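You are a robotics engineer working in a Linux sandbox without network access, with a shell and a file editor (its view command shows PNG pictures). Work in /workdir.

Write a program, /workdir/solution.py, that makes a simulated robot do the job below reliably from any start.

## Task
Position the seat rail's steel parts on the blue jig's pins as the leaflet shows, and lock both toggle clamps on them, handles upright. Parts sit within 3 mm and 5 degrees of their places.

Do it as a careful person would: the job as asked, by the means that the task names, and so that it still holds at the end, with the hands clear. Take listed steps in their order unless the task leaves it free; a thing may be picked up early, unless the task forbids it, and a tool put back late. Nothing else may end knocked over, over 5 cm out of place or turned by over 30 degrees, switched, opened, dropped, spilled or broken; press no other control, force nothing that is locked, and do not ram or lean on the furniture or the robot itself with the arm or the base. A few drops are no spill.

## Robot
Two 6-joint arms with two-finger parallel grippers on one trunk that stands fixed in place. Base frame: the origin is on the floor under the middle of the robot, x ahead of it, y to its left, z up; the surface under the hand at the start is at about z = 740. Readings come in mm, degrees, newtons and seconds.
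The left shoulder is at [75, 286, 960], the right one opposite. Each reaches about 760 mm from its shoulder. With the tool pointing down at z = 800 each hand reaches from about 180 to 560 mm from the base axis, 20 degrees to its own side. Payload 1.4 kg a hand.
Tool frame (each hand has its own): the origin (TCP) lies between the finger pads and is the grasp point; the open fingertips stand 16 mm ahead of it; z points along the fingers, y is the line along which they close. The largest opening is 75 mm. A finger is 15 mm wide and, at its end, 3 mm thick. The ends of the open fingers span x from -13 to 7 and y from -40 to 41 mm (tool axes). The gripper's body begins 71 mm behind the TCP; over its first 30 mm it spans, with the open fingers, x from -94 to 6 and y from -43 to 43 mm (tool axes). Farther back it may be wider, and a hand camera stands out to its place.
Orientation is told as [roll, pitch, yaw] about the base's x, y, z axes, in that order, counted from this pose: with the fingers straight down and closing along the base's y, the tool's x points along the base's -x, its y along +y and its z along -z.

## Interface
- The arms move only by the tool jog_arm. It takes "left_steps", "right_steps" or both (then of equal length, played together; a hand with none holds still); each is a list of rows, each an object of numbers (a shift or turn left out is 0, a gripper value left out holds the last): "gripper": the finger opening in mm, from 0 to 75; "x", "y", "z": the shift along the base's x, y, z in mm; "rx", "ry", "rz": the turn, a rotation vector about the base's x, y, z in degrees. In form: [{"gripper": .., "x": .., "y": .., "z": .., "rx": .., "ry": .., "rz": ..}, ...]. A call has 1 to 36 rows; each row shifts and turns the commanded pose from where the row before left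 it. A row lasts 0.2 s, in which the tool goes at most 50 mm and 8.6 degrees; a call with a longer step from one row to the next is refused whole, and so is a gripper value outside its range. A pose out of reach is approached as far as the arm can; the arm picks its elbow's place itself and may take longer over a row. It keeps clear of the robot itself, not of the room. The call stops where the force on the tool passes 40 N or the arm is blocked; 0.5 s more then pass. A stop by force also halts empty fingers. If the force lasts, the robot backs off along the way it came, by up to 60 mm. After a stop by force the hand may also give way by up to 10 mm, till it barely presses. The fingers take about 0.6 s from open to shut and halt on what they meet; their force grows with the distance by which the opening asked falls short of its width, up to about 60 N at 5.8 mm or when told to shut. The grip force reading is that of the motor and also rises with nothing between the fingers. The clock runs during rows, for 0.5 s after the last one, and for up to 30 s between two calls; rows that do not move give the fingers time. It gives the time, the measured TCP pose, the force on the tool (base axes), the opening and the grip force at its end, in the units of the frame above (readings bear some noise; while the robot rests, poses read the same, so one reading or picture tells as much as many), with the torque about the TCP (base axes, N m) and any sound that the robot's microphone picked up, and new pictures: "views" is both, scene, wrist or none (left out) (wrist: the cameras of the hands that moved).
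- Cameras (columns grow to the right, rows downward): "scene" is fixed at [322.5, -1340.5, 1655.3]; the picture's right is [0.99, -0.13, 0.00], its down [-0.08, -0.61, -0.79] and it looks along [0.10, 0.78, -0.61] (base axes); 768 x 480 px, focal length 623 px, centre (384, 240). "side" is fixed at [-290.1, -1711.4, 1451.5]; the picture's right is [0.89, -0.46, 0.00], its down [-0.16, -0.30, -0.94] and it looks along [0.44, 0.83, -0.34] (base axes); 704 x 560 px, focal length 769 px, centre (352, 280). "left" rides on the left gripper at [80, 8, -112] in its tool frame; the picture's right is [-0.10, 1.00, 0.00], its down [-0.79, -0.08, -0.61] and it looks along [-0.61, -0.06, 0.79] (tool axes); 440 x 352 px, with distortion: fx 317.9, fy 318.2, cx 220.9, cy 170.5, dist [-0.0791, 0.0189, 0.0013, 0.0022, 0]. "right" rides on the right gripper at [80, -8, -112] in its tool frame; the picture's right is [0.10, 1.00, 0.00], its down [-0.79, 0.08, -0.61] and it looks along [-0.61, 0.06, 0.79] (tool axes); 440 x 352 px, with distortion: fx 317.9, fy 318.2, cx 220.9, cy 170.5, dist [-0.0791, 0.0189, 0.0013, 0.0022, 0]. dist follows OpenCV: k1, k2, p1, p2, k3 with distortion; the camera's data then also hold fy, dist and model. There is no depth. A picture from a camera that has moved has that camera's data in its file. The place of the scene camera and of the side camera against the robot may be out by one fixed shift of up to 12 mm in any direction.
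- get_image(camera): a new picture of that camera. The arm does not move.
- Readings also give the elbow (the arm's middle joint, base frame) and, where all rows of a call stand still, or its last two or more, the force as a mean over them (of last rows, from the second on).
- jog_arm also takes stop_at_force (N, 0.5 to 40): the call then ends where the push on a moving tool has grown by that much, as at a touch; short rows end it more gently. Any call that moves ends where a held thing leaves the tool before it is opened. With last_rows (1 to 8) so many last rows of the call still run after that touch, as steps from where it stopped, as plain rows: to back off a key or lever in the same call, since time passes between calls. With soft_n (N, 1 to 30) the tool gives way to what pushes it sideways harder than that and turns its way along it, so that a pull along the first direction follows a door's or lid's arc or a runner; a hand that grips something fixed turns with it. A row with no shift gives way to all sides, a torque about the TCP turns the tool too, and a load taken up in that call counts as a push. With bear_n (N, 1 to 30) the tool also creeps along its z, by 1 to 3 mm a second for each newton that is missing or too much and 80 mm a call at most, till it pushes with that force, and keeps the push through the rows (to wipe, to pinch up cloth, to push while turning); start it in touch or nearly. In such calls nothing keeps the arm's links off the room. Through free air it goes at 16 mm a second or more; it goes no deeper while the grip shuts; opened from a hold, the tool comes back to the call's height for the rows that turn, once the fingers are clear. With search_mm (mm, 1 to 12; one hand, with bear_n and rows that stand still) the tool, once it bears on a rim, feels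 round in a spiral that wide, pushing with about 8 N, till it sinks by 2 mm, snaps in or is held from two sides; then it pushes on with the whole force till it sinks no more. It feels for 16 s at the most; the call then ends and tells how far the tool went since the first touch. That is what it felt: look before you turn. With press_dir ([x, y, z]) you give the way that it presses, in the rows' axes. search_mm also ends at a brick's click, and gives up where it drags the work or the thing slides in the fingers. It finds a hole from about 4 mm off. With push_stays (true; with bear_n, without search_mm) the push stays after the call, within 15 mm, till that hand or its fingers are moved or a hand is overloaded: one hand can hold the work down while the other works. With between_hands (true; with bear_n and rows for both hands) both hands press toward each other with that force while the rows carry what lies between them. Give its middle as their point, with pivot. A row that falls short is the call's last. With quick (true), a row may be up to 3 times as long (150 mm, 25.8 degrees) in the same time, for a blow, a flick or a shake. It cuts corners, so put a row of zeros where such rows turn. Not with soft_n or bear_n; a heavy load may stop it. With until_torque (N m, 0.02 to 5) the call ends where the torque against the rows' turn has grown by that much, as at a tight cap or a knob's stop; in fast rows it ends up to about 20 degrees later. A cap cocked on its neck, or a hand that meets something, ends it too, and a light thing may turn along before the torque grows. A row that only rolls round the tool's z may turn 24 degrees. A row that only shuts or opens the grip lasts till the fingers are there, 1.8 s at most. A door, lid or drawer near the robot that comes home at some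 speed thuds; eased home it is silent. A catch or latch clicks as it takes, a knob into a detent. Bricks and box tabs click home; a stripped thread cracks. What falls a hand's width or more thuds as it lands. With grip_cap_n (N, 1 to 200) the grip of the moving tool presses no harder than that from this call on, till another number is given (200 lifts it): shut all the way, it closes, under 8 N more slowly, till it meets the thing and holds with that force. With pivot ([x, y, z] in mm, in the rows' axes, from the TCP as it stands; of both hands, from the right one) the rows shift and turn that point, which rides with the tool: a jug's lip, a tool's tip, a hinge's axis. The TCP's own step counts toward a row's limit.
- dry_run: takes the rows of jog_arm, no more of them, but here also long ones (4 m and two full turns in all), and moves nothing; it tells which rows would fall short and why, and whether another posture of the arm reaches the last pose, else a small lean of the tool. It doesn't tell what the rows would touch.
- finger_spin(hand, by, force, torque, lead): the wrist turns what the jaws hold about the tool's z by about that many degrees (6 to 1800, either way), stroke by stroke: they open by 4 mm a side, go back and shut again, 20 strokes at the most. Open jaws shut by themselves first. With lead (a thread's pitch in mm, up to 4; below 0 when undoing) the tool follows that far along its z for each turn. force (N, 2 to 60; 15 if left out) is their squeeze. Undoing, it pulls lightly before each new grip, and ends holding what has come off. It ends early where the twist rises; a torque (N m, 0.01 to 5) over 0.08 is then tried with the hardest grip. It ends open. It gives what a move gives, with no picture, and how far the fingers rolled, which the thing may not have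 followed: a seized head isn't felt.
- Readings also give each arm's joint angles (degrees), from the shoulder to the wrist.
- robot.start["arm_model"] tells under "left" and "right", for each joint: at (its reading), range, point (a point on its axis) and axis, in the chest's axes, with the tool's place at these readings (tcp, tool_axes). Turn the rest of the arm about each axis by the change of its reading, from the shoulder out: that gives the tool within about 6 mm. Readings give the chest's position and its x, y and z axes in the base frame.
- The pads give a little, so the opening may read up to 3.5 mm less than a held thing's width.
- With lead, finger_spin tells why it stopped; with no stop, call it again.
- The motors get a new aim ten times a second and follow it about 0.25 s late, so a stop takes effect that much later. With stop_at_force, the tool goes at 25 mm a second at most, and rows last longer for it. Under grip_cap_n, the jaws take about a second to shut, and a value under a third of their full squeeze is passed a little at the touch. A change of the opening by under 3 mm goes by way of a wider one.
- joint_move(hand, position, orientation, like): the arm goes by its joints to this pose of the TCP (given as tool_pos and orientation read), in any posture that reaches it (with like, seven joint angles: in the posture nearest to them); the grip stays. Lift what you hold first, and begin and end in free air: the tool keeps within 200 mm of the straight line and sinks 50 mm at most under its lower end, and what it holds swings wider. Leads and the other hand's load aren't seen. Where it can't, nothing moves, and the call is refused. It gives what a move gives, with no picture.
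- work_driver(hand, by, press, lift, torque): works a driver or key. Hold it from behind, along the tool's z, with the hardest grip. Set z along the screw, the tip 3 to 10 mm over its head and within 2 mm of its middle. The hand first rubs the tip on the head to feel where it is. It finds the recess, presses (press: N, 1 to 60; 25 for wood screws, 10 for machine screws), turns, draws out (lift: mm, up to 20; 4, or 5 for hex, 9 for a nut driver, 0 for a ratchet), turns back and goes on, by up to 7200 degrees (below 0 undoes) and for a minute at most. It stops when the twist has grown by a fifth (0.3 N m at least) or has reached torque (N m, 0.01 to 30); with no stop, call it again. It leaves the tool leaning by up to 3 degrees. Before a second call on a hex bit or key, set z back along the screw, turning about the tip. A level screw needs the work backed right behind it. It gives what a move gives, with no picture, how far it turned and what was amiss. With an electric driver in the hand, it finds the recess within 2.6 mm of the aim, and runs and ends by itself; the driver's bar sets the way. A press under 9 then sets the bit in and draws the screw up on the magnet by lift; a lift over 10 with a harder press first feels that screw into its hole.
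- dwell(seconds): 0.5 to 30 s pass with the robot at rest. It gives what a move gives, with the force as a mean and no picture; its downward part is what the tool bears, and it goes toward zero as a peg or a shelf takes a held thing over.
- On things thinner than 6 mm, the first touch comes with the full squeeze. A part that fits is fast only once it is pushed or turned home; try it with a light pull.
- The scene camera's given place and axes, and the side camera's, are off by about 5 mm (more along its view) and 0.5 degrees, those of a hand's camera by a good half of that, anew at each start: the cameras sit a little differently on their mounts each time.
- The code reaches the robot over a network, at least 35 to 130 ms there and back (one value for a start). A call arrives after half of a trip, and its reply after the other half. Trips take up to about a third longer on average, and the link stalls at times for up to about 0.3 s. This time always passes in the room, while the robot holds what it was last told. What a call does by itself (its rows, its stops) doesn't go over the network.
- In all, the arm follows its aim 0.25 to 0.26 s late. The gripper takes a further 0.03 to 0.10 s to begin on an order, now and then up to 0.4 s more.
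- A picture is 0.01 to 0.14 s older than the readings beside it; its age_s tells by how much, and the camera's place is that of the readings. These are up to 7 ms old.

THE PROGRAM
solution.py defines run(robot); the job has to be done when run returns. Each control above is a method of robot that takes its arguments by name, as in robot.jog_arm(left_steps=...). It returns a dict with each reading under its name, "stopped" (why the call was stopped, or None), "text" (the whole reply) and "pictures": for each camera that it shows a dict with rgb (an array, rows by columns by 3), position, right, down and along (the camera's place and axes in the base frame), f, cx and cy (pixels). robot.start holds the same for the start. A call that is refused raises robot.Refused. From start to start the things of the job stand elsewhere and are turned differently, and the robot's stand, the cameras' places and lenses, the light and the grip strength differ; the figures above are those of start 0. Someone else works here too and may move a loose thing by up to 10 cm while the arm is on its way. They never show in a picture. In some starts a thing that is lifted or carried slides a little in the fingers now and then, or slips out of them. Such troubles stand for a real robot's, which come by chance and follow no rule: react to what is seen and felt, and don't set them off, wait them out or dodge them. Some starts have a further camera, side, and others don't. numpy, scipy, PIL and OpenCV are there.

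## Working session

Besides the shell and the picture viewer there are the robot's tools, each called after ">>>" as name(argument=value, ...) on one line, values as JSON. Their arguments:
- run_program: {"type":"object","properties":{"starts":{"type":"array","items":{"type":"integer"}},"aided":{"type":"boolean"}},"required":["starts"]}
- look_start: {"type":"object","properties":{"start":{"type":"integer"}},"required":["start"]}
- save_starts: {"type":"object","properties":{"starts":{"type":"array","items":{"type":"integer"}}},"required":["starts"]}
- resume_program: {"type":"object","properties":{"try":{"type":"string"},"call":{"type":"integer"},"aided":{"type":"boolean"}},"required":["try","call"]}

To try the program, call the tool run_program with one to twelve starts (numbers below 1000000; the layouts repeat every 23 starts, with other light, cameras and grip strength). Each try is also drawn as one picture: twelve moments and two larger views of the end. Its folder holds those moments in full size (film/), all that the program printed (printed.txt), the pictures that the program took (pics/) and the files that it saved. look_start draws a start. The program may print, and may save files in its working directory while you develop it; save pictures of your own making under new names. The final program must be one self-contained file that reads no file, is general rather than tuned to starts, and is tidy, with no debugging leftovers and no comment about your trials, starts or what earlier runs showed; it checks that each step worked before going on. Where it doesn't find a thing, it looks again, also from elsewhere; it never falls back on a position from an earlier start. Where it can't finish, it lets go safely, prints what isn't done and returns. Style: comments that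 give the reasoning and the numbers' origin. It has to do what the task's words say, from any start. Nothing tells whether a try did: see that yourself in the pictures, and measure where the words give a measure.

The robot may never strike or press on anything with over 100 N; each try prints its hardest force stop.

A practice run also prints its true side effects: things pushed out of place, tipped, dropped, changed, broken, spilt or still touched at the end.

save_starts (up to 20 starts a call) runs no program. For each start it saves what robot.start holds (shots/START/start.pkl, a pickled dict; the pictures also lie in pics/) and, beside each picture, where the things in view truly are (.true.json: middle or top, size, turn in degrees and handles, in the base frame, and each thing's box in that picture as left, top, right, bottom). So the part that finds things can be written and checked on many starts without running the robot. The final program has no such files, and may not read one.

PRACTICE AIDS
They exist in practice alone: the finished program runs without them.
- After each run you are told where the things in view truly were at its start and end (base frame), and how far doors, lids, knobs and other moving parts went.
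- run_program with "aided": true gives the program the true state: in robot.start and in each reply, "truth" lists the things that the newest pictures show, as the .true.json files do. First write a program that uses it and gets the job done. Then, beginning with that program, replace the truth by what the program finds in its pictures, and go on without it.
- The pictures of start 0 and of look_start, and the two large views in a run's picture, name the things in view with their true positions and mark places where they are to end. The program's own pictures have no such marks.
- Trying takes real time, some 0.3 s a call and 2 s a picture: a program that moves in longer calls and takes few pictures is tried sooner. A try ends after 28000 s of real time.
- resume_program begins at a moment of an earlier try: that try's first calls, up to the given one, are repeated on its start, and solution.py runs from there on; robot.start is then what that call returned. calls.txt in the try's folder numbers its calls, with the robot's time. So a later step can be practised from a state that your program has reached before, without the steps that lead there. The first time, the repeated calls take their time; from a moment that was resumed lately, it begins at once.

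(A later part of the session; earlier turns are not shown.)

```bash
cd /workdir; ls; wc -l src/*.py dev/*.py; cat src/p1_geometry.py src/p2_shapes.py
```

```text
dev
pics
runs
shots
solution.py
src
start0
tmp
   147 src/p1_geometry.py
   125 src/p2_shapes.py
   164 src/p3_kinds.py
   237 src/p4_vision.py
   144 src/p5_belief.py
    78 src/p6_arm.py
   182 src/p7_room.py
   215 src/p8_plan.py
   237 src/p9_job.py
    23 dev/base0.py
    27 dev/base1.py
    27 dev/env.py
    64 dev/fitdev.py
    37 dev/kin.py
    87 dev/models.py
    10 dev/mont.py
   116 dev/vis.py
  1920 total
"""Load the seat rail's steel parts on the blue jig's pins and lock both toggle clamps.

The arms are soft and truly lie up to 6 degrees from where they are read, while a
hole has to meet its pin within 3 mm. So everything is done by sight:

* Wire models of the fingers, the jig and the parts are fitted to the edges in the
  pictures, and one Kalman filter turns these fits into the places of the things and
  the errors of the arms and cameras.
* For each part a grip is chosen that is within reach and clear both where the part
  lies and on its pins. Where there is none, the part is first set down elsewhere.
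* Every step is checked in a new picture before the next one begins.

Units are mm and degrees; a pose is a 4 x 4 matrix.
"""
import itertools
import math

import cv2
import numpy as np
from scipy.spatial import ConvexHull
from scipy.spatial.distance import cdist

TABLE_Z = 740.0  # from the robot's data sheet; the filter takes up the last millimetres
HANDS = ("right", "left")
SIDE = {"right": 1.0, "left": -1.0}  # the left arm is the mirror image of the right one
RANDOM = np.random.default_rng(0)


# ---------------------------------------------------------------------------- poses

def rx(angle):
    c, s = math.cos(math.radians(angle)), math.sin(math.radians(angle))
    return np.array([[1, 0, 0], [0, c, -s], [0, s, c]])


def ry(angle):
    c, s = math.cos(math.radians(angle)), math.sin(math.radians(angle))
    return np.array([[c, 0, s], [0, 1, 0], [-s, 0, c]])


def rz(angle):
    c, s = math.cos(math.radians(angle)), math.sin(math.radians(angle))
    return np.array([[c, -s, 0], [s, c, 0], [0, 0, 1]])


def pose(R=None, p=(0, 0, 0)):
    T = np.eye(4)
    T[:3, 3] = p
    if R is not None:
        T[:3, :3] = R
    return T


def shift(x=0.0, y=0.0, z=0.0):
    return pose(None, (x, y, z))


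def lying(x, y, yaw):
    """The pose of a thing that lies on the table."""
    return pose(rz(yaw), (x, y, TABLE_Z))


def inv(T):
    return pose(T[:3, :3].T, -T[:3, :3].T @ T[:3, 3])


def carry(T, points):
    return points @ T[:3, :3].T + T[:3, 3]


def twist(v):
    """The pose for a shift and a rotation vector."""
    return pose(cv2.Rodrigues(np.radians(np.array(v[3:6], float)))[0], v[:3])


def untwist(T):
    """The shift and the rotation vector of a pose that is turned by well under 180 degrees."""
    axis = np.array([T[2, 1] - T[1, 2], T[0, 2] - T[2, 0], T[1, 0] - T[0, 1]]) / 2
    sine = np.linalg.norm(axis)
    angle = math.degrees(math.atan2(sine, (np.trace(T[:3, :3]) - 1) / 2))
    return np.concatenate([T[:3, 3], axis * (angle / sine if sine > 1e-12 else 0.0)])


def unit(v):
    return v / (np.linalg.norm(v, axis=-1, keepdims=True) + 1e-12)


def apart(A, B):
    return np.linalg.norm(A[:3, 3] - B[:3, 3])


# ------------------------------------------------------------------------ kinematics
# The link sizes and joint ranges are those of the robot's arm model, written in closed
# form: joint 1 swings the arm's plane, joints 2 to 4 bend in it, 5 and 6 tilt and roll.

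DOWN = np.diag([-1.0, 1.0, -1.0])  # the tool's axes at orientation [0, 0, 0]
UPPER_ARM, FOREARM, FOREARM_BEND, WRIST = 264.0, 252.24, 13.76, 74.0
WRIST_TO_TCP = np.array([44.0, 0.0, 166.3])
# The ranges, less 3 degrees for the friction that a command has to overcome. The elbow
# is straight at 13.8 degrees, where a small step of the tool would need a large one of it.
JOINT_MIN = np.array([-120.0, -60.0, 27.0, -85.0, 15.0, -114.0])
JOINT_MAX = np.array([120.0, 115.0, 165.0, 85.0, 165.0, 114.0])


def arm_points(hand, q):
    """Shoulder, elbow, end of the forearm and wrist centre."""
    angles = np.radians([90.0, q[1], q[1] + q[2] - FOREARM_BEND, q[1] + q[2] + q[3]])
    lengths = np.array([20.0, UPPER_ARM, FOREARM, WRIST])
    out, up = np.cumsum(lengths * np.sin(angles)), np.cumsum(lengths * np.cos(angles))
    swing = math.radians(SIDE[hand] * q[0])
    return np.array([60 + out * math.cos(swing), out * math.sin(swing) - 300 * SIDE[hand], 960 + up]).T


def forward(hand, q):
    s = SIDE[hand]
    R = rz(s * q[0]) @ ry(q[1] + q[2] + q[3] - 180) @ rx(s * (90 - q[4])) @ DOWN @ rz(s * q[5])
    return pose(R, arm_points(hand, q)[3] + R @ WRIST_TO_TCP)


def inverse(hand, T):
    """The joint angles (elbow up) for a pose; the arm is stretched out where it is too far."""
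    s = SIDE[hand]
    x, y, z = T[:3, 3] - T[:3, :3] @ WRIST_TO_TCP - (60, -300 * s, 960)
    swing = math.degrees(math.atan2(y, x))
    M = rz(-swing) @ T[:3, :3] @ DOWN
    tilt = math.degrees(math.asin(max(-1.0, min(1.0, -M[1, 2]))))
    roll = math.degrees(math.atan2(M[1, 0], M[1, 1]))
    bend = math.atan2(M[0, 2], M[2, 2]) + math.pi
    out, up = math.hypot(x, y) - 20 - WRIST * math.sin(bend), z - WRIST * math.cos(bend)
    cosine = (out ** 2 + up ** 2 - UPPER_ARM ** 2 - FOREARM ** 2) / (2 * UPPER_ARM * FOREARM)
    fold = math.acos(max(-1.0, min(1.0, cosine)))
    shoulder = math.degrees(math.atan2(out, up) - math.atan2(FOREARM * math.sin(fold), UPPER_ARM + FOREARM * math.cos(fold)))
    elbow = math.degrees(fold) + FOREARM_BEND
    return np.array([s * swing, shoulder, elbow, math.degrees(bend) - shoulder - elbow, 90 - s * tilt, -s * roll])


def leeway(q):
    """How far the joints are from the nearest end of their ranges; below 0 out of reach."""
    return min((q - JOINT_MIN).min(), (JOINT_MAX - q).min())


def read_joints(reply, hand):
    """Joint angles from the tool's pose, which is read more finely than they are."""
    roll, pitch, yaw = reply[hand + "_orientation"]
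    return inverse(hand, pose(rz(yaw) @ ry(pitch) @ rx(roll) @ DOWN, reply[hand + "_tool_pos"]))


# ---------------------------------------------------------------------------- shapes

SHEET = 1.6  # thickness of the steel


def box(x0, x1, y0, y1, z0, z1):
    return np.array(list(itertools.product((x0, x1), (y0, y1), (z0, z1))), float)


def lathe(y, profile, sides=12):
    """An upright round body on the y axis, from (radius, height) pairs."""
    a = np.arange(sides) * 2 * np.pi / sides
    return np.vstack([np.c_[r * np.cos(a), y + r * np.sin(a), np.full(sides, z)] for r, z in profile])


def slab(half_x, outline):
    """A body that is a (y, z) outline drawn out along x."""
    return np.array([[x, y, z] for x in (-half_x, half_x) for y, z in outline], float)


def ear(y0, y1, half_x, z0, z1, cut):
    """An upright plate across the rail, with its top corners cut off."""
    outline = ((half_x, z0), (half_x, z1 - cut), (half_x - cut, z1))
    return np.array([[s * x, y, z] for y in (y0, y1) for s in (-1, 1) for x, z in outline], float)


def hat(y0, y1, web, foot, brim=None):
    """A sheet folded along y: a level web, two sloping walls and, with a brim, two flanges.

    web and foot are (outer half width, height of the underside) at the two ends of a wall.
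    """
    (x0, z0), (x1, z1) = web, foot
    ends = ((x0, z0 + SHEET), (x1, z1)) if z1 > z0 else ((x0, z0), (x1, z1 + (SHEET if brim else 0)))
    wall = np.array([[x - d, y, z] for x, z in ends for d in (0, SHEET) for y in (y0, y1)])
    flange = [box(x1 - SHEET, brim, y0, y1, z1, z1 + SHEET)] if brim else []
    return [box(-x0, x0, y0, y1, z0, z0 + SHEET)] + both_sides([wall] + flange)


def rim(centre, radius, normal=(0, 0, 1)):
    """The outline of a hole, in a face that looks along z or y."""
    a = np.arange(17) * np.pi / 8
    second = np.cross(normal, (1, 0, 0))
    return centre + radius * (np.outer(np.cos(a), (1, 0, 0)) + np.outer(np.sin(a), second)), np.array(normal, float)


def both_ends(solids):
    return solids + [V * (1, -1, 1) for V in solids]


def both_sides(solids):
    return solids + [V * (-1, 1, 1) for V in solids]


class Body:
    """A union of convex solids, each given by its corners."""

    def __init__(self, solids):
        self.solids = solids
        self.hulls = [ConvexHull(V) for V in solids]
        faces = [h.equations[np.unique(h.equations.round(4), axis=0, return_index=True)[1]] for h in self.hulls]
        self.planes = np.vstack(faces).astype(np.float32)
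        self.starts = np.cumsum([0] + [len(f) for f in faces[:-1]])
        corners = np.vstack(solids)
        self.low, self.high = corners.min(0), corners.max(0)
        self.middle, self.radius = (self.low + self.high) / 2, np.linalg.norm(self.high - self.low) / 2

    def distance(self, points):
        """At most the distance of each point from the body; below 0 inside it."""
        heights = self.planes[:, :3] @ points.T.astype(np.float32) + self.planes[:, 3:]
        return np.min([h.max(0) for h in np.split(heights, self.starts[1:])], axis=0)

    def hides(self, eye, points):
        """Whether the body lies between the eye and each point."""
        rays = points - eye
        length = np.linalg.norm(rays, axis=1, keepdims=True)
        rate = (rays / length).astype(np.float32) @ self.planes[:, :3].T
        rate[np.abs(rate) < 1e-7] = 1e-7
        t = -(self.planes[:, :3] @ eye + self.planes[:, 3] + 0.05).astype(np.float32) / rate
        enter = np.maximum.reduceat(np.where(rate < 0, t, 0), self.starts, axis=1)
        leave = np.minimum.reduceat(np.where(rate > 0, t, 1e6), self.starts, axis=1)
        return ((enter < leave) & (enter < length - 0.6)).any(1)

    def skin(self, step):
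        """Points on the surface, about one step apart."""
        points = list(self.solids)
        for V, hull in zip(self.solids, self.hulls):
            for corners in V[hull.simplices]:
                n = int(np.linalg.norm(corners - np.roll(corners, 1, 0), axis=1).max() / step * 2) + 1
                weights = [(i, j, n - i - j) for i in range(n + 1) for j in range(n + 1 - i)]
                points.append(np.array(weights) @ corners / n)
        points = np.vstack(points)
        return points[np.unique(np.rint(points / step), axis=0, return_index=True)[1]]


class Wire:
    """Sample points along the edges that a body shows in a picture."""

    ROUND, SHARP, DRAWN = range(3)  # seen only as an outline; a fold; a hole or a mark

    def __init__(self, body, curves, step):
        edges = [(a, b, n, n, self.DRAWN) for V, n in curves for a, b in zip(V, V[1:])]
        for V, hull in zip(body.solids, body.hulls):
            normals = hull.equations[:, :3]
            for face, (corners, neighbours) in enumerate(zip(V[hull.simplices], hull.neighbors)):
                for k, other in enumerate(neighbours):
                    flatness = normals[face] @ normals[other]
                    if other > face and flatness < 0.999:
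                        edges.append((corners[k - 1], corners[k - 2], normals[face], normals[other],
                                      self.ROUND if flatness > 0.8 else self.SHARP))
        a, b, n1, n2, sort = map(np.array, zip(*edges))
        length = np.linalg.norm(b - a, axis=1)
        count = np.ceil(length / step).astype(int)
        k = np.repeat(np.arange(len(a)), count)
        along = np.concatenate([(np.arange(c) + 0.5) / c for c in count])
        points, ways = a[k] + along[:, None] * (b - a)[k], unit(b - a)[k]
        # Where two solids join flush, half or all of a small circle round the edge is metal.
        metal = sum(body.distance(points + 0.2 * (math.cos(t) * n1[k] + math.sin(t) * np.cross(ways, n1[k]))) < 0
                    for t in (np.arange(8) + 0.5) * np.pi / 4)
        real = (sort[k] != self.SHARP) | ((metal != 4) & (metal < 7))
        self.points, self.ways, self.n1, self.n2, self.sort, self.span = (
            v[real] for v in (points, ways, n1[k], n2[k], sort[k], (length / count)[k]))
        # A hole's outline is seen halfway through the sheet; whether it shows is tested on the face.
        self.probes = self.points + self.n1 * (self.sort == self.DRAWN)[:, None] * SHEET / 2
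```

```bash
cd /workdir; cat src/p3_kinds.py src/p4_vision.py
```

```text
class Kind:
    """What is known of one sort of thing, in its own frame: y along the rail, z up from the table.

    colour: which colour map marks it. symmetry: the turn that leaves it looking the same.
    holes: the lower mouths of the holes that have to meet the pins.
    pinches: where the fingertips can hold it, as (spot, turn of the closing axis from y, width).
    """

    def __init__(self, name, solids, curves=(), colour="steel", symmetry=360, holes=(), pinches=(), step=2.0, marks=None, fringe=None):
        self.name, self.colour, self.pinches = name, colour, pinches
        self.turns = [pose(rz(angle)) for angle in range(0, 360, symmetry)]
        self.holes = np.array(holes, float)
        self.body = Body(solids)
        self.wire = Wire(self.body, curves, step)
        self.skin = self.body.skin(3 * step)
        # How far off (mm and degrees) it may be when it has only been noticed on the table, or nudged.
        # A long thing looks much the same when shifted along itself.
        size = (self.body.high - self.body.low)[:2]
        self.spread = np.r_[np.minimum(4 + size ** 2 / 2000, 30), 0.3, 0.1, 0.1, 1 + 270 / self.body.radius]
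        # For the search: spots that show its colour, and spots of bare table round it.
        self.marks = RANDOM.permutation(self.skin if marks is None else marks)[:60]
        (x0, y0, _), (x1, y1, _) = self.body.low - 2 - 2 * step, self.body.high + 2 + 2 * step
        corners = np.array([(x0, y0, 0), (x1, y0, 0), (x1, y1, 0), (x0, y1, 0)])
        self.fringe = np.vstack(np.linspace(corners, np.roll(corners, 1, 0), 10, endpoint=False)) if fringe is None else fringe


def through(x, y, z, radius):
    """A hole in an upright sheet whose middle is at y."""
    return [rim((x, y, z), radius, (0, s, 0)) for s in (-1, 1)]


# All sizes below were measured by fitting these wire models to close pictures.
BLOCK_TOP, LONG_TIP, SHORT_TIP = 34.0, 90.0, 58.0
CHANNEL_DEPTH, PANEL_DEPTH, SKIRT = 24.2, 13.8, 11.2  # from underside to underside

JIG = Kind(
    "jig",
    [box(-61, 61, -204, 204, 0, 12.1)]
    + both_ends([box(-22.7, 22.7, y - 9, y + 9, 12.1, BLOCK_TOP) for y in (22, 67, 108)]
                + [box(-23.4, 23.4, 143.5, 193, 12.1, 73.5)])
    + [lathe(y, [(8.05, 12.1), (8.05, 29.2)]) for y in (-90, -45, 0, 45, 90)]
    + [lathe(y, [(r, 29.2), (r, 78), (1.5, LONG_TIP)]) for y, r in ((-90, 5), (0, 4), (90, 5))]
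    + [lathe(y, [(5, 29.2), (5, 47.5), (1.5, SHORT_TIP)]) for y in (-45, 45)],
    [(np.array([[x, y, 12.3] for x, y in ((-58.4, -65.4), (-58.4, 65.4), (-44, 65.4), (-44, -65.4), (-58.4, -65.4))]),
      np.array([0, 0, 1.0]))]  # the label
    + [rim((x, y, 13.2), 6.8) for x in (-47.7, 47.7) for y in (-191.2, 191.2)],  # the bolts
    colour="blue", step=4.0, marks=[(x, y, 12) for x in (-54, -36, 36, 54) for y in range(-196, 197, 28)])

CHANNEL = Kind(
    "channel", hat(-120, 120, (26.45, 0), (28.9, CHANNEL_DEPTH), 42.1),
    [rim((0, y, SHEET / 2), r) for y, r in ((-90, 4.9), (-45, 6.75), (0, 6.75), (45, 6.75), (90, 4.9))],
    symmetry=180, holes=[(0, -90, 0), (0, 90, 0)], step=3.0,
    # Too wide for the jaws: they spread against the inner walls instead (a width below 0).
    pinches=[((0, y, 9), 90, -43) for y in (0, 22)])

PANEL = Kind(
    "panel", hat(-120, 120, (21.8, PANEL_DEPTH), (24.55, 0), 42),
    [rim((0, y, PANEL_DEPTH + SHEET / 2), r) for y, r in ((-90, 4.4), (-45, 11.3), (0, 4.9), (45, 11.3), (90, 4.4))],
    symmetry=180, holes=[(0, y, PANEL_DEPTH) for y in (-90, 90)], step=3.0,
    pinches=[((0, 0, 4.5), 90, 47)])

BULKHEAD = Kind(
    "bulkhead",
    [box(-24.3, 24.3, -15.9, 18.8, 0, SHEET), ear(18.8, 20.4, 24.3, 0, 22.4, 5.9)],
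    [rim((0, 0, SHEET / 2), 5.4)] + through(0, 19.6, 12.8, 4.9),
    colour="dark", holes=[(0, 0, 0)], pinches=[((x, 19.6, 8), 0, SHEET) for x in (-4, 0, 4)])

NUT = Kind(
    "nut", [lathe(0, [(10.9, 0), (10.9, 9.6)], sides=6)], [rim((0, 0, 9.6), 4.85)],
    symmetry=60, holes=[(0, 0, 0)], pinches=[((0, 0, 2.5), 0, 19)], step=1.5)

SEAT = Kind(
    "seat bracket", hat(-20, 29.5, (23.6, SKIRT), (26.1, 0)) + [ear(-21.6, -20, 16.7, 10.6, 39.2, 5.9)],
    [rim((0, 0, SKIRT + SHEET / 2), 4.6)] + through(0, -20.8, 29, 5.2),
    holes=[(0, 0, SKIRT)], pinches=[((0, -20.8, 19), 0, SHEET)])

BELT = Kind(
    "belt bracket", hat(-14.9, 14.9, (23.5, SKIRT), (25.8, 0)) + both_ends([ear(14.9, 16.5, 12.5, 10.6, 34.8, 5.8)]),
    [rim((0, 0, SKIRT + SHEET / 2), 3.7)] + through(0, -15.7, 24.8, 4.4) + through(0, 15.7, 24.8, 4.4),
    colour="yellow", symmetry=180, holes=[(0, 0, SKIRT)], pinches=[((0, 0, 15), 0, 33)])


def on_board(spots):
    """Points of the leaflet from (across, up its face); it leans back by 29.6 degrees from its foot line."""
    return np.array([(0.494 * up, across, 0.869 * up) for across, up in spots])


LEAFLET = Kind(
    "leaflet", [np.vstack([on_board(itertools.product((-213, 213), (0, 305))) + (d, 0, 0) for d in (0, 1.5)])],
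    [(on_board([(-10, 19.5), (-193.4, 19.5), (-193.4, 74.3), (-10, 74.3), (-10, 19.5)]), np.array([-0.869, 0, 0.494]))],  # its dark plan view
    colour="white", step=7.0, marks=on_board(itertools.product(range(-200, 201, 50), (8, 100, 190, 295))),
    fringe=np.vstack([on_board(itertools.product((-230, 230), range(0, 200, 25))), [(-18, y, 0) for y in range(-210, 211, 30)]]))

# The leaflet's order, and each part's places as (pin, height, turn, the pin's tip): bulkheads
# with their walls outward, seat brackets with their lugs toward the middle.
PANEL_Z = BLOCK_TOP + CHANNEL_DEPTH + SHEET
BRACKET_Z = PANEL_Z + PANEL_DEPTH + SHEET - SKIRT
STEPS = [
    (CHANNEL, [(0, BLOCK_TOP, 0, LONG_TIP)]),
    (BULKHEAD, [(45, BLOCK_TOP + SHEET, 0, SHORT_TIP), (-45, BLOCK_TOP + SHEET, 180, SHORT_TIP)]),
    (NUT, [(45, BLOCK_TOP + 2 * SHEET, 0, SHORT_TIP), (-45, BLOCK_TOP + 2 * SHEET, 0, SHORT_TIP)]),
    (PANEL, [(0, PANEL_Z, 0, LONG_TIP)]),
    (SEAT, [(90, BRACKET_Z, 0, LONG_TIP), (-90, BRACKET_Z, 180, LONG_TIP)]),
    (BELT, [(0, BRACKET_Z, 0, LONG_TIP)]),
]

# A toggle clamp's moving parts when locked, about its axle: grip, lever, arm, spindle and pad.
CLAMP = Kind("clamp", [lathe(0, [(8.3, 54), (8.6, 96), (6, 101)]), box(-6, 6, -6, 6, 0, 54), box(-6, 6, -67, 0, -5, 5),
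                       lathe(-56, [(5, -20), (5, 20)]), lathe(-56, [(9, -31), (9, -20)])], step=2.5)
CLAMP_FOOT = Body([slab(12, [(-17, -35), (26, -35), (-9, 9), (15, 9)])])
CLAMP_AXLES = [pose(rz(turn)) @ shift(0, 165, 108) for turn in (0, 180)]
CLAMP_OPEN = 88.0  # from upright, outward

# The robot's own shelf under its shoulders.
SHELF = Body([box(-80, 160, -455, 455, 825, 895)])

# The gripper in the tool frame. A finger is a wedge: (z, back, front, thickness) from the tip up.
FINGER_LEVELS = [(16.2, -7.7, 6.7, 2.4), (-10, -32, 6, 7.5), (-48, -68, 5, 25), (-60, -76, 4.6, 26.5)]
FINGER = [np.array([[x, y, z] for z, back, front, thick in pair for x in (back, front) for y in (0, thick)])
          for pair in zip(FINGER_LEVELS, FINGER_LEVELS[1:])]
FINGERTIP, HALF_TIP = np.array([-0.5, 0.0, 16.2]), 7.2
PALM = Body([box(-94, 6, -43, 43, -101, -60)])


def balls(points, radius):
    return np.c_[points, np.broadcast_to(radius, len(points))]


# For the clearance tests the hand is a cloud of balls (x, y, z, radius). The farther from the
# fingertips, the less exact is the model, and the more room the balls add to it.
FINGER_BALLS = np.vstack([balls(Body([V]).skin(step), room) for V, step, room in zip(FINGER, (5, 9, 20), (0, 1.5, 4))])
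BODY_BALLS = np.vstack([balls(PALM.skin(22), 6), [[-44, 0, -130, 46], [-44, 0, -166, 52]],  # palm and motors
                        [[88, 0, -124, 38], [50, 0, -125, 19], [15, 0, -125, 19]]])  # the camera on its stalk


def camera_mount(hand):
    """The hand camera in the tool frame, from the robot's data sheet."""
    s = SIDE[hand]
    U, _, Vt = np.linalg.svd(np.c_[[0.1 * s, 1, 0], [-0.79, 0.08 * s, -0.61], [-0.61, 0.06 * s, 0.79]])
    return pose(U @ Vt, (80, -8 * s, -112))


MOUNT = {hand: camera_mount(hand) for hand in HANDS}


def finger_pair(points, gap):
    """Points or balls of one finger, for both at this opening."""
    across = np.arange(points.shape[1]) == 1
    out = points + across * gap / 2
    return [out, np.where(across, -out, out)]


def hand_balls(gap):
    return np.vstack(finger_pair(FINGER_BALLS, gap) + [BODY_BALLS])


def link_balls(hand, q):
    """Six balls each for the arm's column, upper arm and forearm, and one for the wrist's motor."""
    shoulder, elbow, end, wrist = arm_points(hand, q)
    links = (((60, -300 * SIDE[hand], 895), shoulder, 48), (shoulder, elbow, 40), (elbow, end, 42))
    motor = wrist + rz(SIDE[hand] * q[0]) @ ry(q[1] + q[2] + q[3]) @ (-50, 0, 0)
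    return np.vstack([balls(np.linspace(a, b, 6), r) for a, b, r in links] + [np.append(motor, 42)])


# ---------------------------------------------------------------------------- vision

class View:
    """One picture: its lens, its edges and colours, and a mask of what the robot hides."""

    def __init__(self, camera, picture):
        self.camera, self.rgb = camera, picture["rgb"]
        self.focal = np.array([picture["f"], picture.get("fy", picture["f"])])
        self.centre = np.array([picture["cx"], picture["cy"]])
        self.dist = np.array(picture.get("dist", np.zeros(5)), float)
        self.size = np.array(self.rgb.shape[1::-1])
        self.mask = np.zeros(self.rgb.shape[:2], np.uint8)
        # In logarithms, brightness, greenness and redness don't depend on exposure or colour cast.
        smooth = cv2.GaussianBlur(self.rgb.astype(np.float32), (0, 0), 0.6)
        r, g, b = cv2.split(np.log(smooth + 3 + 0.2 * float(np.median(smooth))))
        self.tones = cv2.merge([(r + g + b) / 3, 2 * g - r - b, 1.2 * (r - b)])
        self.edge_maps = {}

    def project(self, points):
        """Pixels for points in the camera's frame."""
        depth, (k1, k2, p1, p2, _) = np.maximum(points[..., 2], 5.0), self.dist
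        x, y = points[..., 0] / depth, points[..., 1] / depth
        r2 = np.minimum(x * x + y * y, 2.0)
        scale = 1 + r2 * (k1 + k2 * r2) + 2 * (p2 * x + p1 * y)
        return np.stack([(x * scale + p2 * r2) * self.focal[0] + self.centre[0], (y * scale + p1 * r2) * self.focal[1] + self.centre[1]], -1)

    def rays(self, pixels):
        K = np.array([[self.focal[0], 0, self.centre[0]], [0, self.focal[1], self.centre[1]], [0, 0, 1]])
        x = cv2.undistortPoints(np.array(pixels, float).reshape(-1, 1, 2), K, self.dist).reshape(-1, 2)
        return np.c_[x, np.ones(len(x))]

    def sample(self, image, pixels):
        """An image's values at pixels; 0 outside it."""
        x, y = (np.floor(pixels[..., i] + 0.5).astype(int) for i in (0, 1))
        return image.take(y * self.size[0] + x, mode="clip") * ((x >= 0) & (x < self.size[0]) & (y >= 0) & (y < self.size[1]))

    def shows(self, points):
        """Whether points in the camera's frame fall on the free part of the picture."""
        return (self.sample(self.mask == 0, self.project(points))) & (points[..., 2] > 20)

    def outline(self, body, T, margin):
        """The pixels that a body at T covers, widened by a margin."""
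        image = np.zeros_like(self.mask)
        for V in body.solids:
            V = carry(T, V)
            # Points between the corners cut the solid off in front of the lens and follow its distortion.
            V = np.vstack([V + (np.roll(V, k, 0) - V) * t for k in (1, 2, 4) for t in np.linspace(0, 1, 9)])
            pixels = np.clip(self.project(V[V[:, 2] > 20]), -5000, 5000)
            if len(pixels) > 2:
                cv2.fillConvexPoly(image, cv2.convexHull(np.rint(pixels).astype(np.int32)), 1)
        return cv2.dilate(image, np.ones((2 * margin + 1,) * 2, np.uint8))

    def cover(self, cloud):
        """Mask balls in the camera's frame."""
        cloud = cloud[cloud[:, 2] > cloud[:, 3] + 20]
        for (u, v), radius in zip(self.project(cloud[:, :3]), self.focal[0] * (cloud[:, 3] + 8) / cloud[:, 2]):
            cv2.circle(self.mask, (int(u), int(v)), int(radius), 1, -1)

    def colours(self, table):
        """Maps (0 to 1) of the things' colours, told apart from the greener half of these pixels of the table."""
        tones = self.tones[tuple(np.rint(table).astype(int).clip(0, self.size - 1).T[::-1])]
        light, green, red = cv2.split(self.tones - np.median(tones[tones[:, 1] >= np.median(tones[:, 1])], axis=0))
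        # Each threshold lies between the values measured on the table and on the thing.
        grey, yellow, dark = ((v / width).clip(0, 1) for v, width in ((-green - 0.12, 0.06), (red - 0.35, 0.15), (-light - 0.2, 0.2)))
        return {"steel": grey * (1 - yellow), "dark": np.maximum(grey, 0.6 * dark) * (1 - yellow), "yellow": yellow,
                "blue": grey * ((-red - 0.07) / 0.05).clip(0, 1), "white": grey * ((light - 0.3) / 0.1).clip(0, 1),
                "bare": (1 - grey) * (1 - yellow)}

    def edge_support(self, pixels, normals, blur):
        """How much of an edge across each normal lies near each pixel, less what is usual around it."""
        if blur not in self.edge_maps:
            gx, gy = (cv2.Sobel(self.tones, cv2.CV_32F, *order) / 8 for order in ((1, 0), (0, 1)))
            xx, xy, yy = (sum(cv2.split(product)) for product in (gx * gx, gx * gy, gy * gy))
            steep = [np.sqrt(np.abs(math.cos(a) ** 2 * xx + math.sin(2 * a) * xy + math.sin(a) ** 2 * yy))
                     for a in np.arange(12) * np.pi / 12]
            maps = []
            for k in range(12):
                edge = np.maximum(steep[k] - 1.5 * steep[k - 6] - 0.005, 0) * (self.mask == 0)
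                edge = cv2.GaussianBlur(edge / (edge + 0.04), (0, 0), blur)
                maps.append(np.pad((edge - 0.7 * cv2.blur(edge, (21, 21))) * (self.mask == 0), 1))
            self.edge_maps[blur] = np.array(maps)
        k = np.rint(np.arctan2(normals[..., 1], normals[..., 0]) * 12 / np.pi).astype(int) % 12
        x, y = (np.clip(pixels[..., i] + 1.5, 0, self.size[i] + 1).astype(int) for i in (0, 1))
        return self.edge_maps[blur][k, y, x]

    def nearest_edges(self, pixels, normals, reach):
        """The distance along each normal to the best edge within reach, and its clearness (0 to 1)."""
        steps = np.arange(-reach - 1, reach + 1.1, 0.5)
        line = pixels[:, None] + steps[:, None] * normals[:, None]
        beside = normals[:, None, ::-1] * (1.2, -1.2)
        tones = sum(cv2.remap(self.tones, (line + s * beside).astype(np.float32), None, cv2.INTER_CUBIC,
                              borderMode=cv2.BORDER_REPLICATE) for s in (-1, 0, 1))
        slope = np.linalg.norm(tones[:, 2:] - tones[:, :-2], axis=2) / 3 * self.sample(self.mask == 0, line[:, 1:-1])
        before, at, after, steps = slope[:, :-2], slope[:, 1:-1], slope[:, 2:], steps[2:-2]
        peak = (at >= before) & (at > after) & (before > 0) & (after > 0) & (at > 0.012)
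        merit = peak * at / (at + 0.06) * np.exp(-0.5 * (steps / (0.8 * reach)) ** 2)
        best = np.arange(len(merit)), merit.argmax(1)
        before, at, after = before[best], at[best], after[best]
        offset = steps[best[1]] + 0.25 * (before - after) / np.minimum(before - 2 * at + after, -1e-6)
        return offset * peak[best], at ** 2 / (at ** 2 + 0.04 ** 2) * peak[best]


class Trace:
    """The samples of a thing's wire that a view shows when the thing is at T in the camera's frame."""

    def __init__(self, view, kind, T, blockers=()):
        wire, points = kind.wire, carry(T, kind.wire.points)
        to_eye = unit(inv(T)[:3, 3] - wire.points)
        a, b = (to_eye * wire.n1).sum(1), (to_eye * wire.n2).sum(1)
        facing = np.where(wire.sort == Wire.ROUND, a * b < 0, np.maximum(a, b) > 0.03)
        k = np.flatnonzero(facing & view.shows(points))
        span = wire.span[k] * np.linalg.norm(view.project(points[k] + wire.ways[k] @ T[:3, :3].T) - view.project(points[k]), axis=1)
        thin = max(1, int(2.5 / span.mean())) if len(k) else 1
        k, span = k[::thin], span[::thin] * thin
        self.share = thin * len(k) / max(facing.sum(), 1)  # how much of it isn't hidden by other things
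        for body, S in [(kind.body, T), *blockers]:
            if len(k):
                clear = ~body.hides(inv(S)[:3, 3], carry(inv(S) @ T, wire.probes[k]))
                k, span, self.share = k[clear], span[clear], self.share * (1 if S is T else clear.mean())
        self.view, self.points, self.ways = view, wire.points[k], wire.ways[k]
        # An outline or a hole counts fully for each 4 pixels; a fold is rounded and often faint.
        self.weight = np.minimum(span / 4, 1) * np.where((a * b < 0)[k] | (wire.sort[k] == Wire.DRAWN), 1.0, 0.35)

    def at(self, T):
        """Pixels, edge normals, and how the pixels move with a twist of the thing."""
        P = carry(T, self.points)
        pixels = self.view.project(P)
        normals = unit(self.view.project(P + 0.1 * self.ways @ T[:3, :3].T) - pixels)[:, ::-1] * (-1, 1)
        G = np.concatenate([np.broadcast_to(np.eye(2), (len(P), 2, 2)), -P[:, :2, None] / P[:, 2:, None]], axis=2)
        G = (G * self.view.focal[:, None] / P[:, 2:, None]) @ T[:3, :3]
        return pixels, normals, np.concatenate([G, np.radians(np.cross(self.points[:, None], G))], axis=2)


class Fit:
    """A wire drawn onto the picture's edges, from a start pose and against a prior (pose, covariance)."""

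    def __init__(self, view, kind, start, prior, covariance, blockers=()):
        self.pose, self.score, self.quality, self.surprise, self.share, self.good = start, 0.0, 0.0, 0.0, 0.0, False
        stiffness = np.linalg.inv(covariance)
        for reaches in ((4, 3, 3), (2, 2, 1.5)):
            trace = Trace(view, kind, self.pose, blockers)
            if trace.weight.sum() < 4:
                return
            for reach in reaches:
                pixels, normals, motion = trace.at(self.pose)
                offset, clearness = view.nearest_edges(pixels, normals, reach)
                J = np.einsum("ni,nij->nj", normals, motion)
                # An edge is placed to half a pixel; ones far off the wire belong to something else.
                weight = trace.weight * clearness / (1 + (offset / (0.3 * reach)) ** 2) ** 2 / 0.5 ** 2
                self.information = J.T @ (J * weight[:, None])
                pull = J.T @ (weight * offset) - stiffness @ untwist(inv(prior) @ self.pose)
                self.pose = self.pose @ twist(np.linalg.solve(self.information + stiffness, pull))
        error = untwist(inv(prior) @ self.pose)
        self.surprise, self.share = error @ stiffness @ error, trace.share
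        self.score = trace.weight @ (clearness * np.exp(-0.5 * (offset / 0.7) ** 2))
        self.quality = self.score / trace.weight.sum()
        # True fits have edges along 55 to 85 % of the wire, false ones along less than 45 %.
        self.good = self.quality > 0.45 and self.surprise < 40


def match(view, kind, T, covariance, blockers=()):
    """The best fit of a thing within the uncertainty of its pose T in the camera; None if it is out of view."""
    trace = Trace(view, kind, T, blockers)
    if trace.weight.sum() < 6:
        return None
    few = slice(None, None, len(trace.weight) // 250 + 1)
    pixels, normals, motion, weight = (v[few] for v in (*trace.at(T), trace.weight))
    # Search along the independent ways in which the uncertainty moves the wire in the picture.
    root = np.linalg.cholesky(covariance)
    squares, ways = np.linalg.eigh(np.einsum("nij,nik->jk", motion @ root, motion @ root) / len(pixels))
    spread, ways = np.sqrt(np.maximum(squares, 1e-9)), root @ ways
    moves = (motion @ ways).reshape(-1, 6).T.astype(np.float32)
    tries = RANDOM.normal(0, 1.2, (int(np.clip(6 * np.prod(np.maximum(2 * spread, 1)), 40, 6000)), 6)) * (spread > 0.7)
    tries[0] = 0
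    for blur, stride in ((2.0, 3.0), (2.0, 2.0), (1.0, 1.2), (1.0, 0.7)):
        moved = pixels.astype(np.float32) + (tries.astype(np.float32) @ moves).reshape(len(tries), -1, 2)
        merit = view.edge_support(moved, normals, blur) @ weight / weight.sum() - 0.002 * (tries ** 2).sum(1)
        leaders, tries = [], tries[np.argsort(-merit)[:300]]
        while len(tries) and len(leaders) < 10:
            leaders.append(tries[0])
            tries = tries[np.linalg.norm((tries - tries[0]) * spread, axis=1) > 3]
        tries = np.repeat(leaders, 40, axis=0) + RANDOM.normal(0, 1, (40 * len(leaders), 6)) * np.minimum(stride / spread, 0.5)
        tries[::40] = leaders
    starts = [T @ twist(ways @ z) for z in leaders[:2]] + ([T] if spread.max() < 6 else [])
    return max((Fit(view, kind, start, T, covariance, blockers) for start in starts), key=lambda fit: fit.score - 0.3 * fit.surprise)


def propose(view, C, kind, marked, bare):
    """Poses on the table where a kind covers its colour and has bare table round it. C is the camera's pose."""
    _, blobs = cv2.connectedComponents((marked > 0.5).astype(np.uint8))
    rows, columns = np.nonzero(blobs)
    if len(rows) < 10:
        return []
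    size = np.bincount(blobs.ravel())[blobs[rows, columns]]
    chance = np.where(size < 8, 1e-9, size ** -0.6)  # a small blob gets its share of the seeds too
    rays = view.rays(np.c_[columns, rows][RANDOM.choice(len(rows), 2000, p=chance / chance.sum())]) @ C[:3, :3].T
    middle = kind.marks.mean(0) * (1, 1, 0)
    spots = C[:3, 3] + rays * (TABLE_Z + kind.marks[:, 2].mean() - C[2, 3]) / np.minimum(rays[:, 2:], -0.05)
    tries, points = np.c_[spots[:, :2], RANDOM.uniform(0, 360, len(spots))], np.vstack([kind.marks, kind.fringe]) - middle
    flat, period, reach = points[:, 0] + 1j * points[:, 1], 360 / len(kind.turns), kind.body.radius
    for stride in (1.0, 0.5, 0.25, 0.12):
        laid = (tries[:, :1] + 1j * tries[:, 1:2]) + flat * np.exp(1j * np.radians(tries[:, 2:]))
        pixels = view.project(carry(inv(C), np.stack([laid.real, laid.imag, np.broadcast_to(points[:, 2] + TABLE_Z, laid.shape)], 2)))
        merit = view.sample(marked, pixels[:, :len(kind.marks)]).mean(1) * view.sample(bare, pixels[:, len(kind.marks):]).mean(1)
        leaders = []
        while len(leaders) < 16 and merit.max() > 0.1:
            best = tries[merit.argmax()]
            leaders.append((best, merit.max()))
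            turn = np.abs((tries[:, 2] - best[2] + period / 2) % period - period / 2)
            merit[(np.linalg.norm(tries[:, :2] - best[:2], axis=1) < 0.5 * reach) & (turn < 30)] = 0
        if not leaders:
            return []
        noise = RANDOM.normal(0, stride, (40 * len(leaders), 3)) * (0.15 * reach, 0.15 * reach, 12)
        noise[::40] = 0
        tries = np.repeat([best for best, _ in leaders], 40, axis=0) + noise
    return [lying(*best) @ shift(*-middle) for best, merit in leaders if merit > max(0.3, 0.65 * leaders[0][1])]


class Fingers:
    """The outlines of the fingers that the hand camera sees, as a thing to be fitted."""

    body = Body([box(0, 1, 0, 1, -300, -299)])  # the outlines are never hidden

    def __init__(self, hand, gap):
        tip = [(6.7, 2.4, 15), (6.4, 4.25, 6), (6.2, 6.0, -3), (6.0, 7.55, -10)]
        curves = []
        for side, flank, far in ((-1, (12.0, 17.3, 21.85), (-49.7, 2.2, -30)), (1, (12.25, 17.7, 22.15), (-51.8, 3.1, -30))):
            lines = [tip + [(6.26 + 0.028 * z, y, z) for y, z in zip(flank, (-20, -32, -42))],
                     [(6.7, 0.8, 16.2), (6.7, 1.8, 16.2)], [(-7.75, -0.44, 15), far]]
            if side < 0:  # this finger carries the rack
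                lines += [[(7, -8, -61.75), (7, -27, -61.75)], [(7, -32.5, -61), (7, -32.5, -69)]]
            else:
                lines += [[(-1, 23.5, -60.3), (-25, 23.5, -60.3)]]
            curves += [((np.array(line) + (0, gap / 2, 0)) * (1, side * SIDE[hand], 1), np.array([1.0, 0, 0])) for line in lines]
        self.wire = Wire(self.body, curves, 1.2)
```

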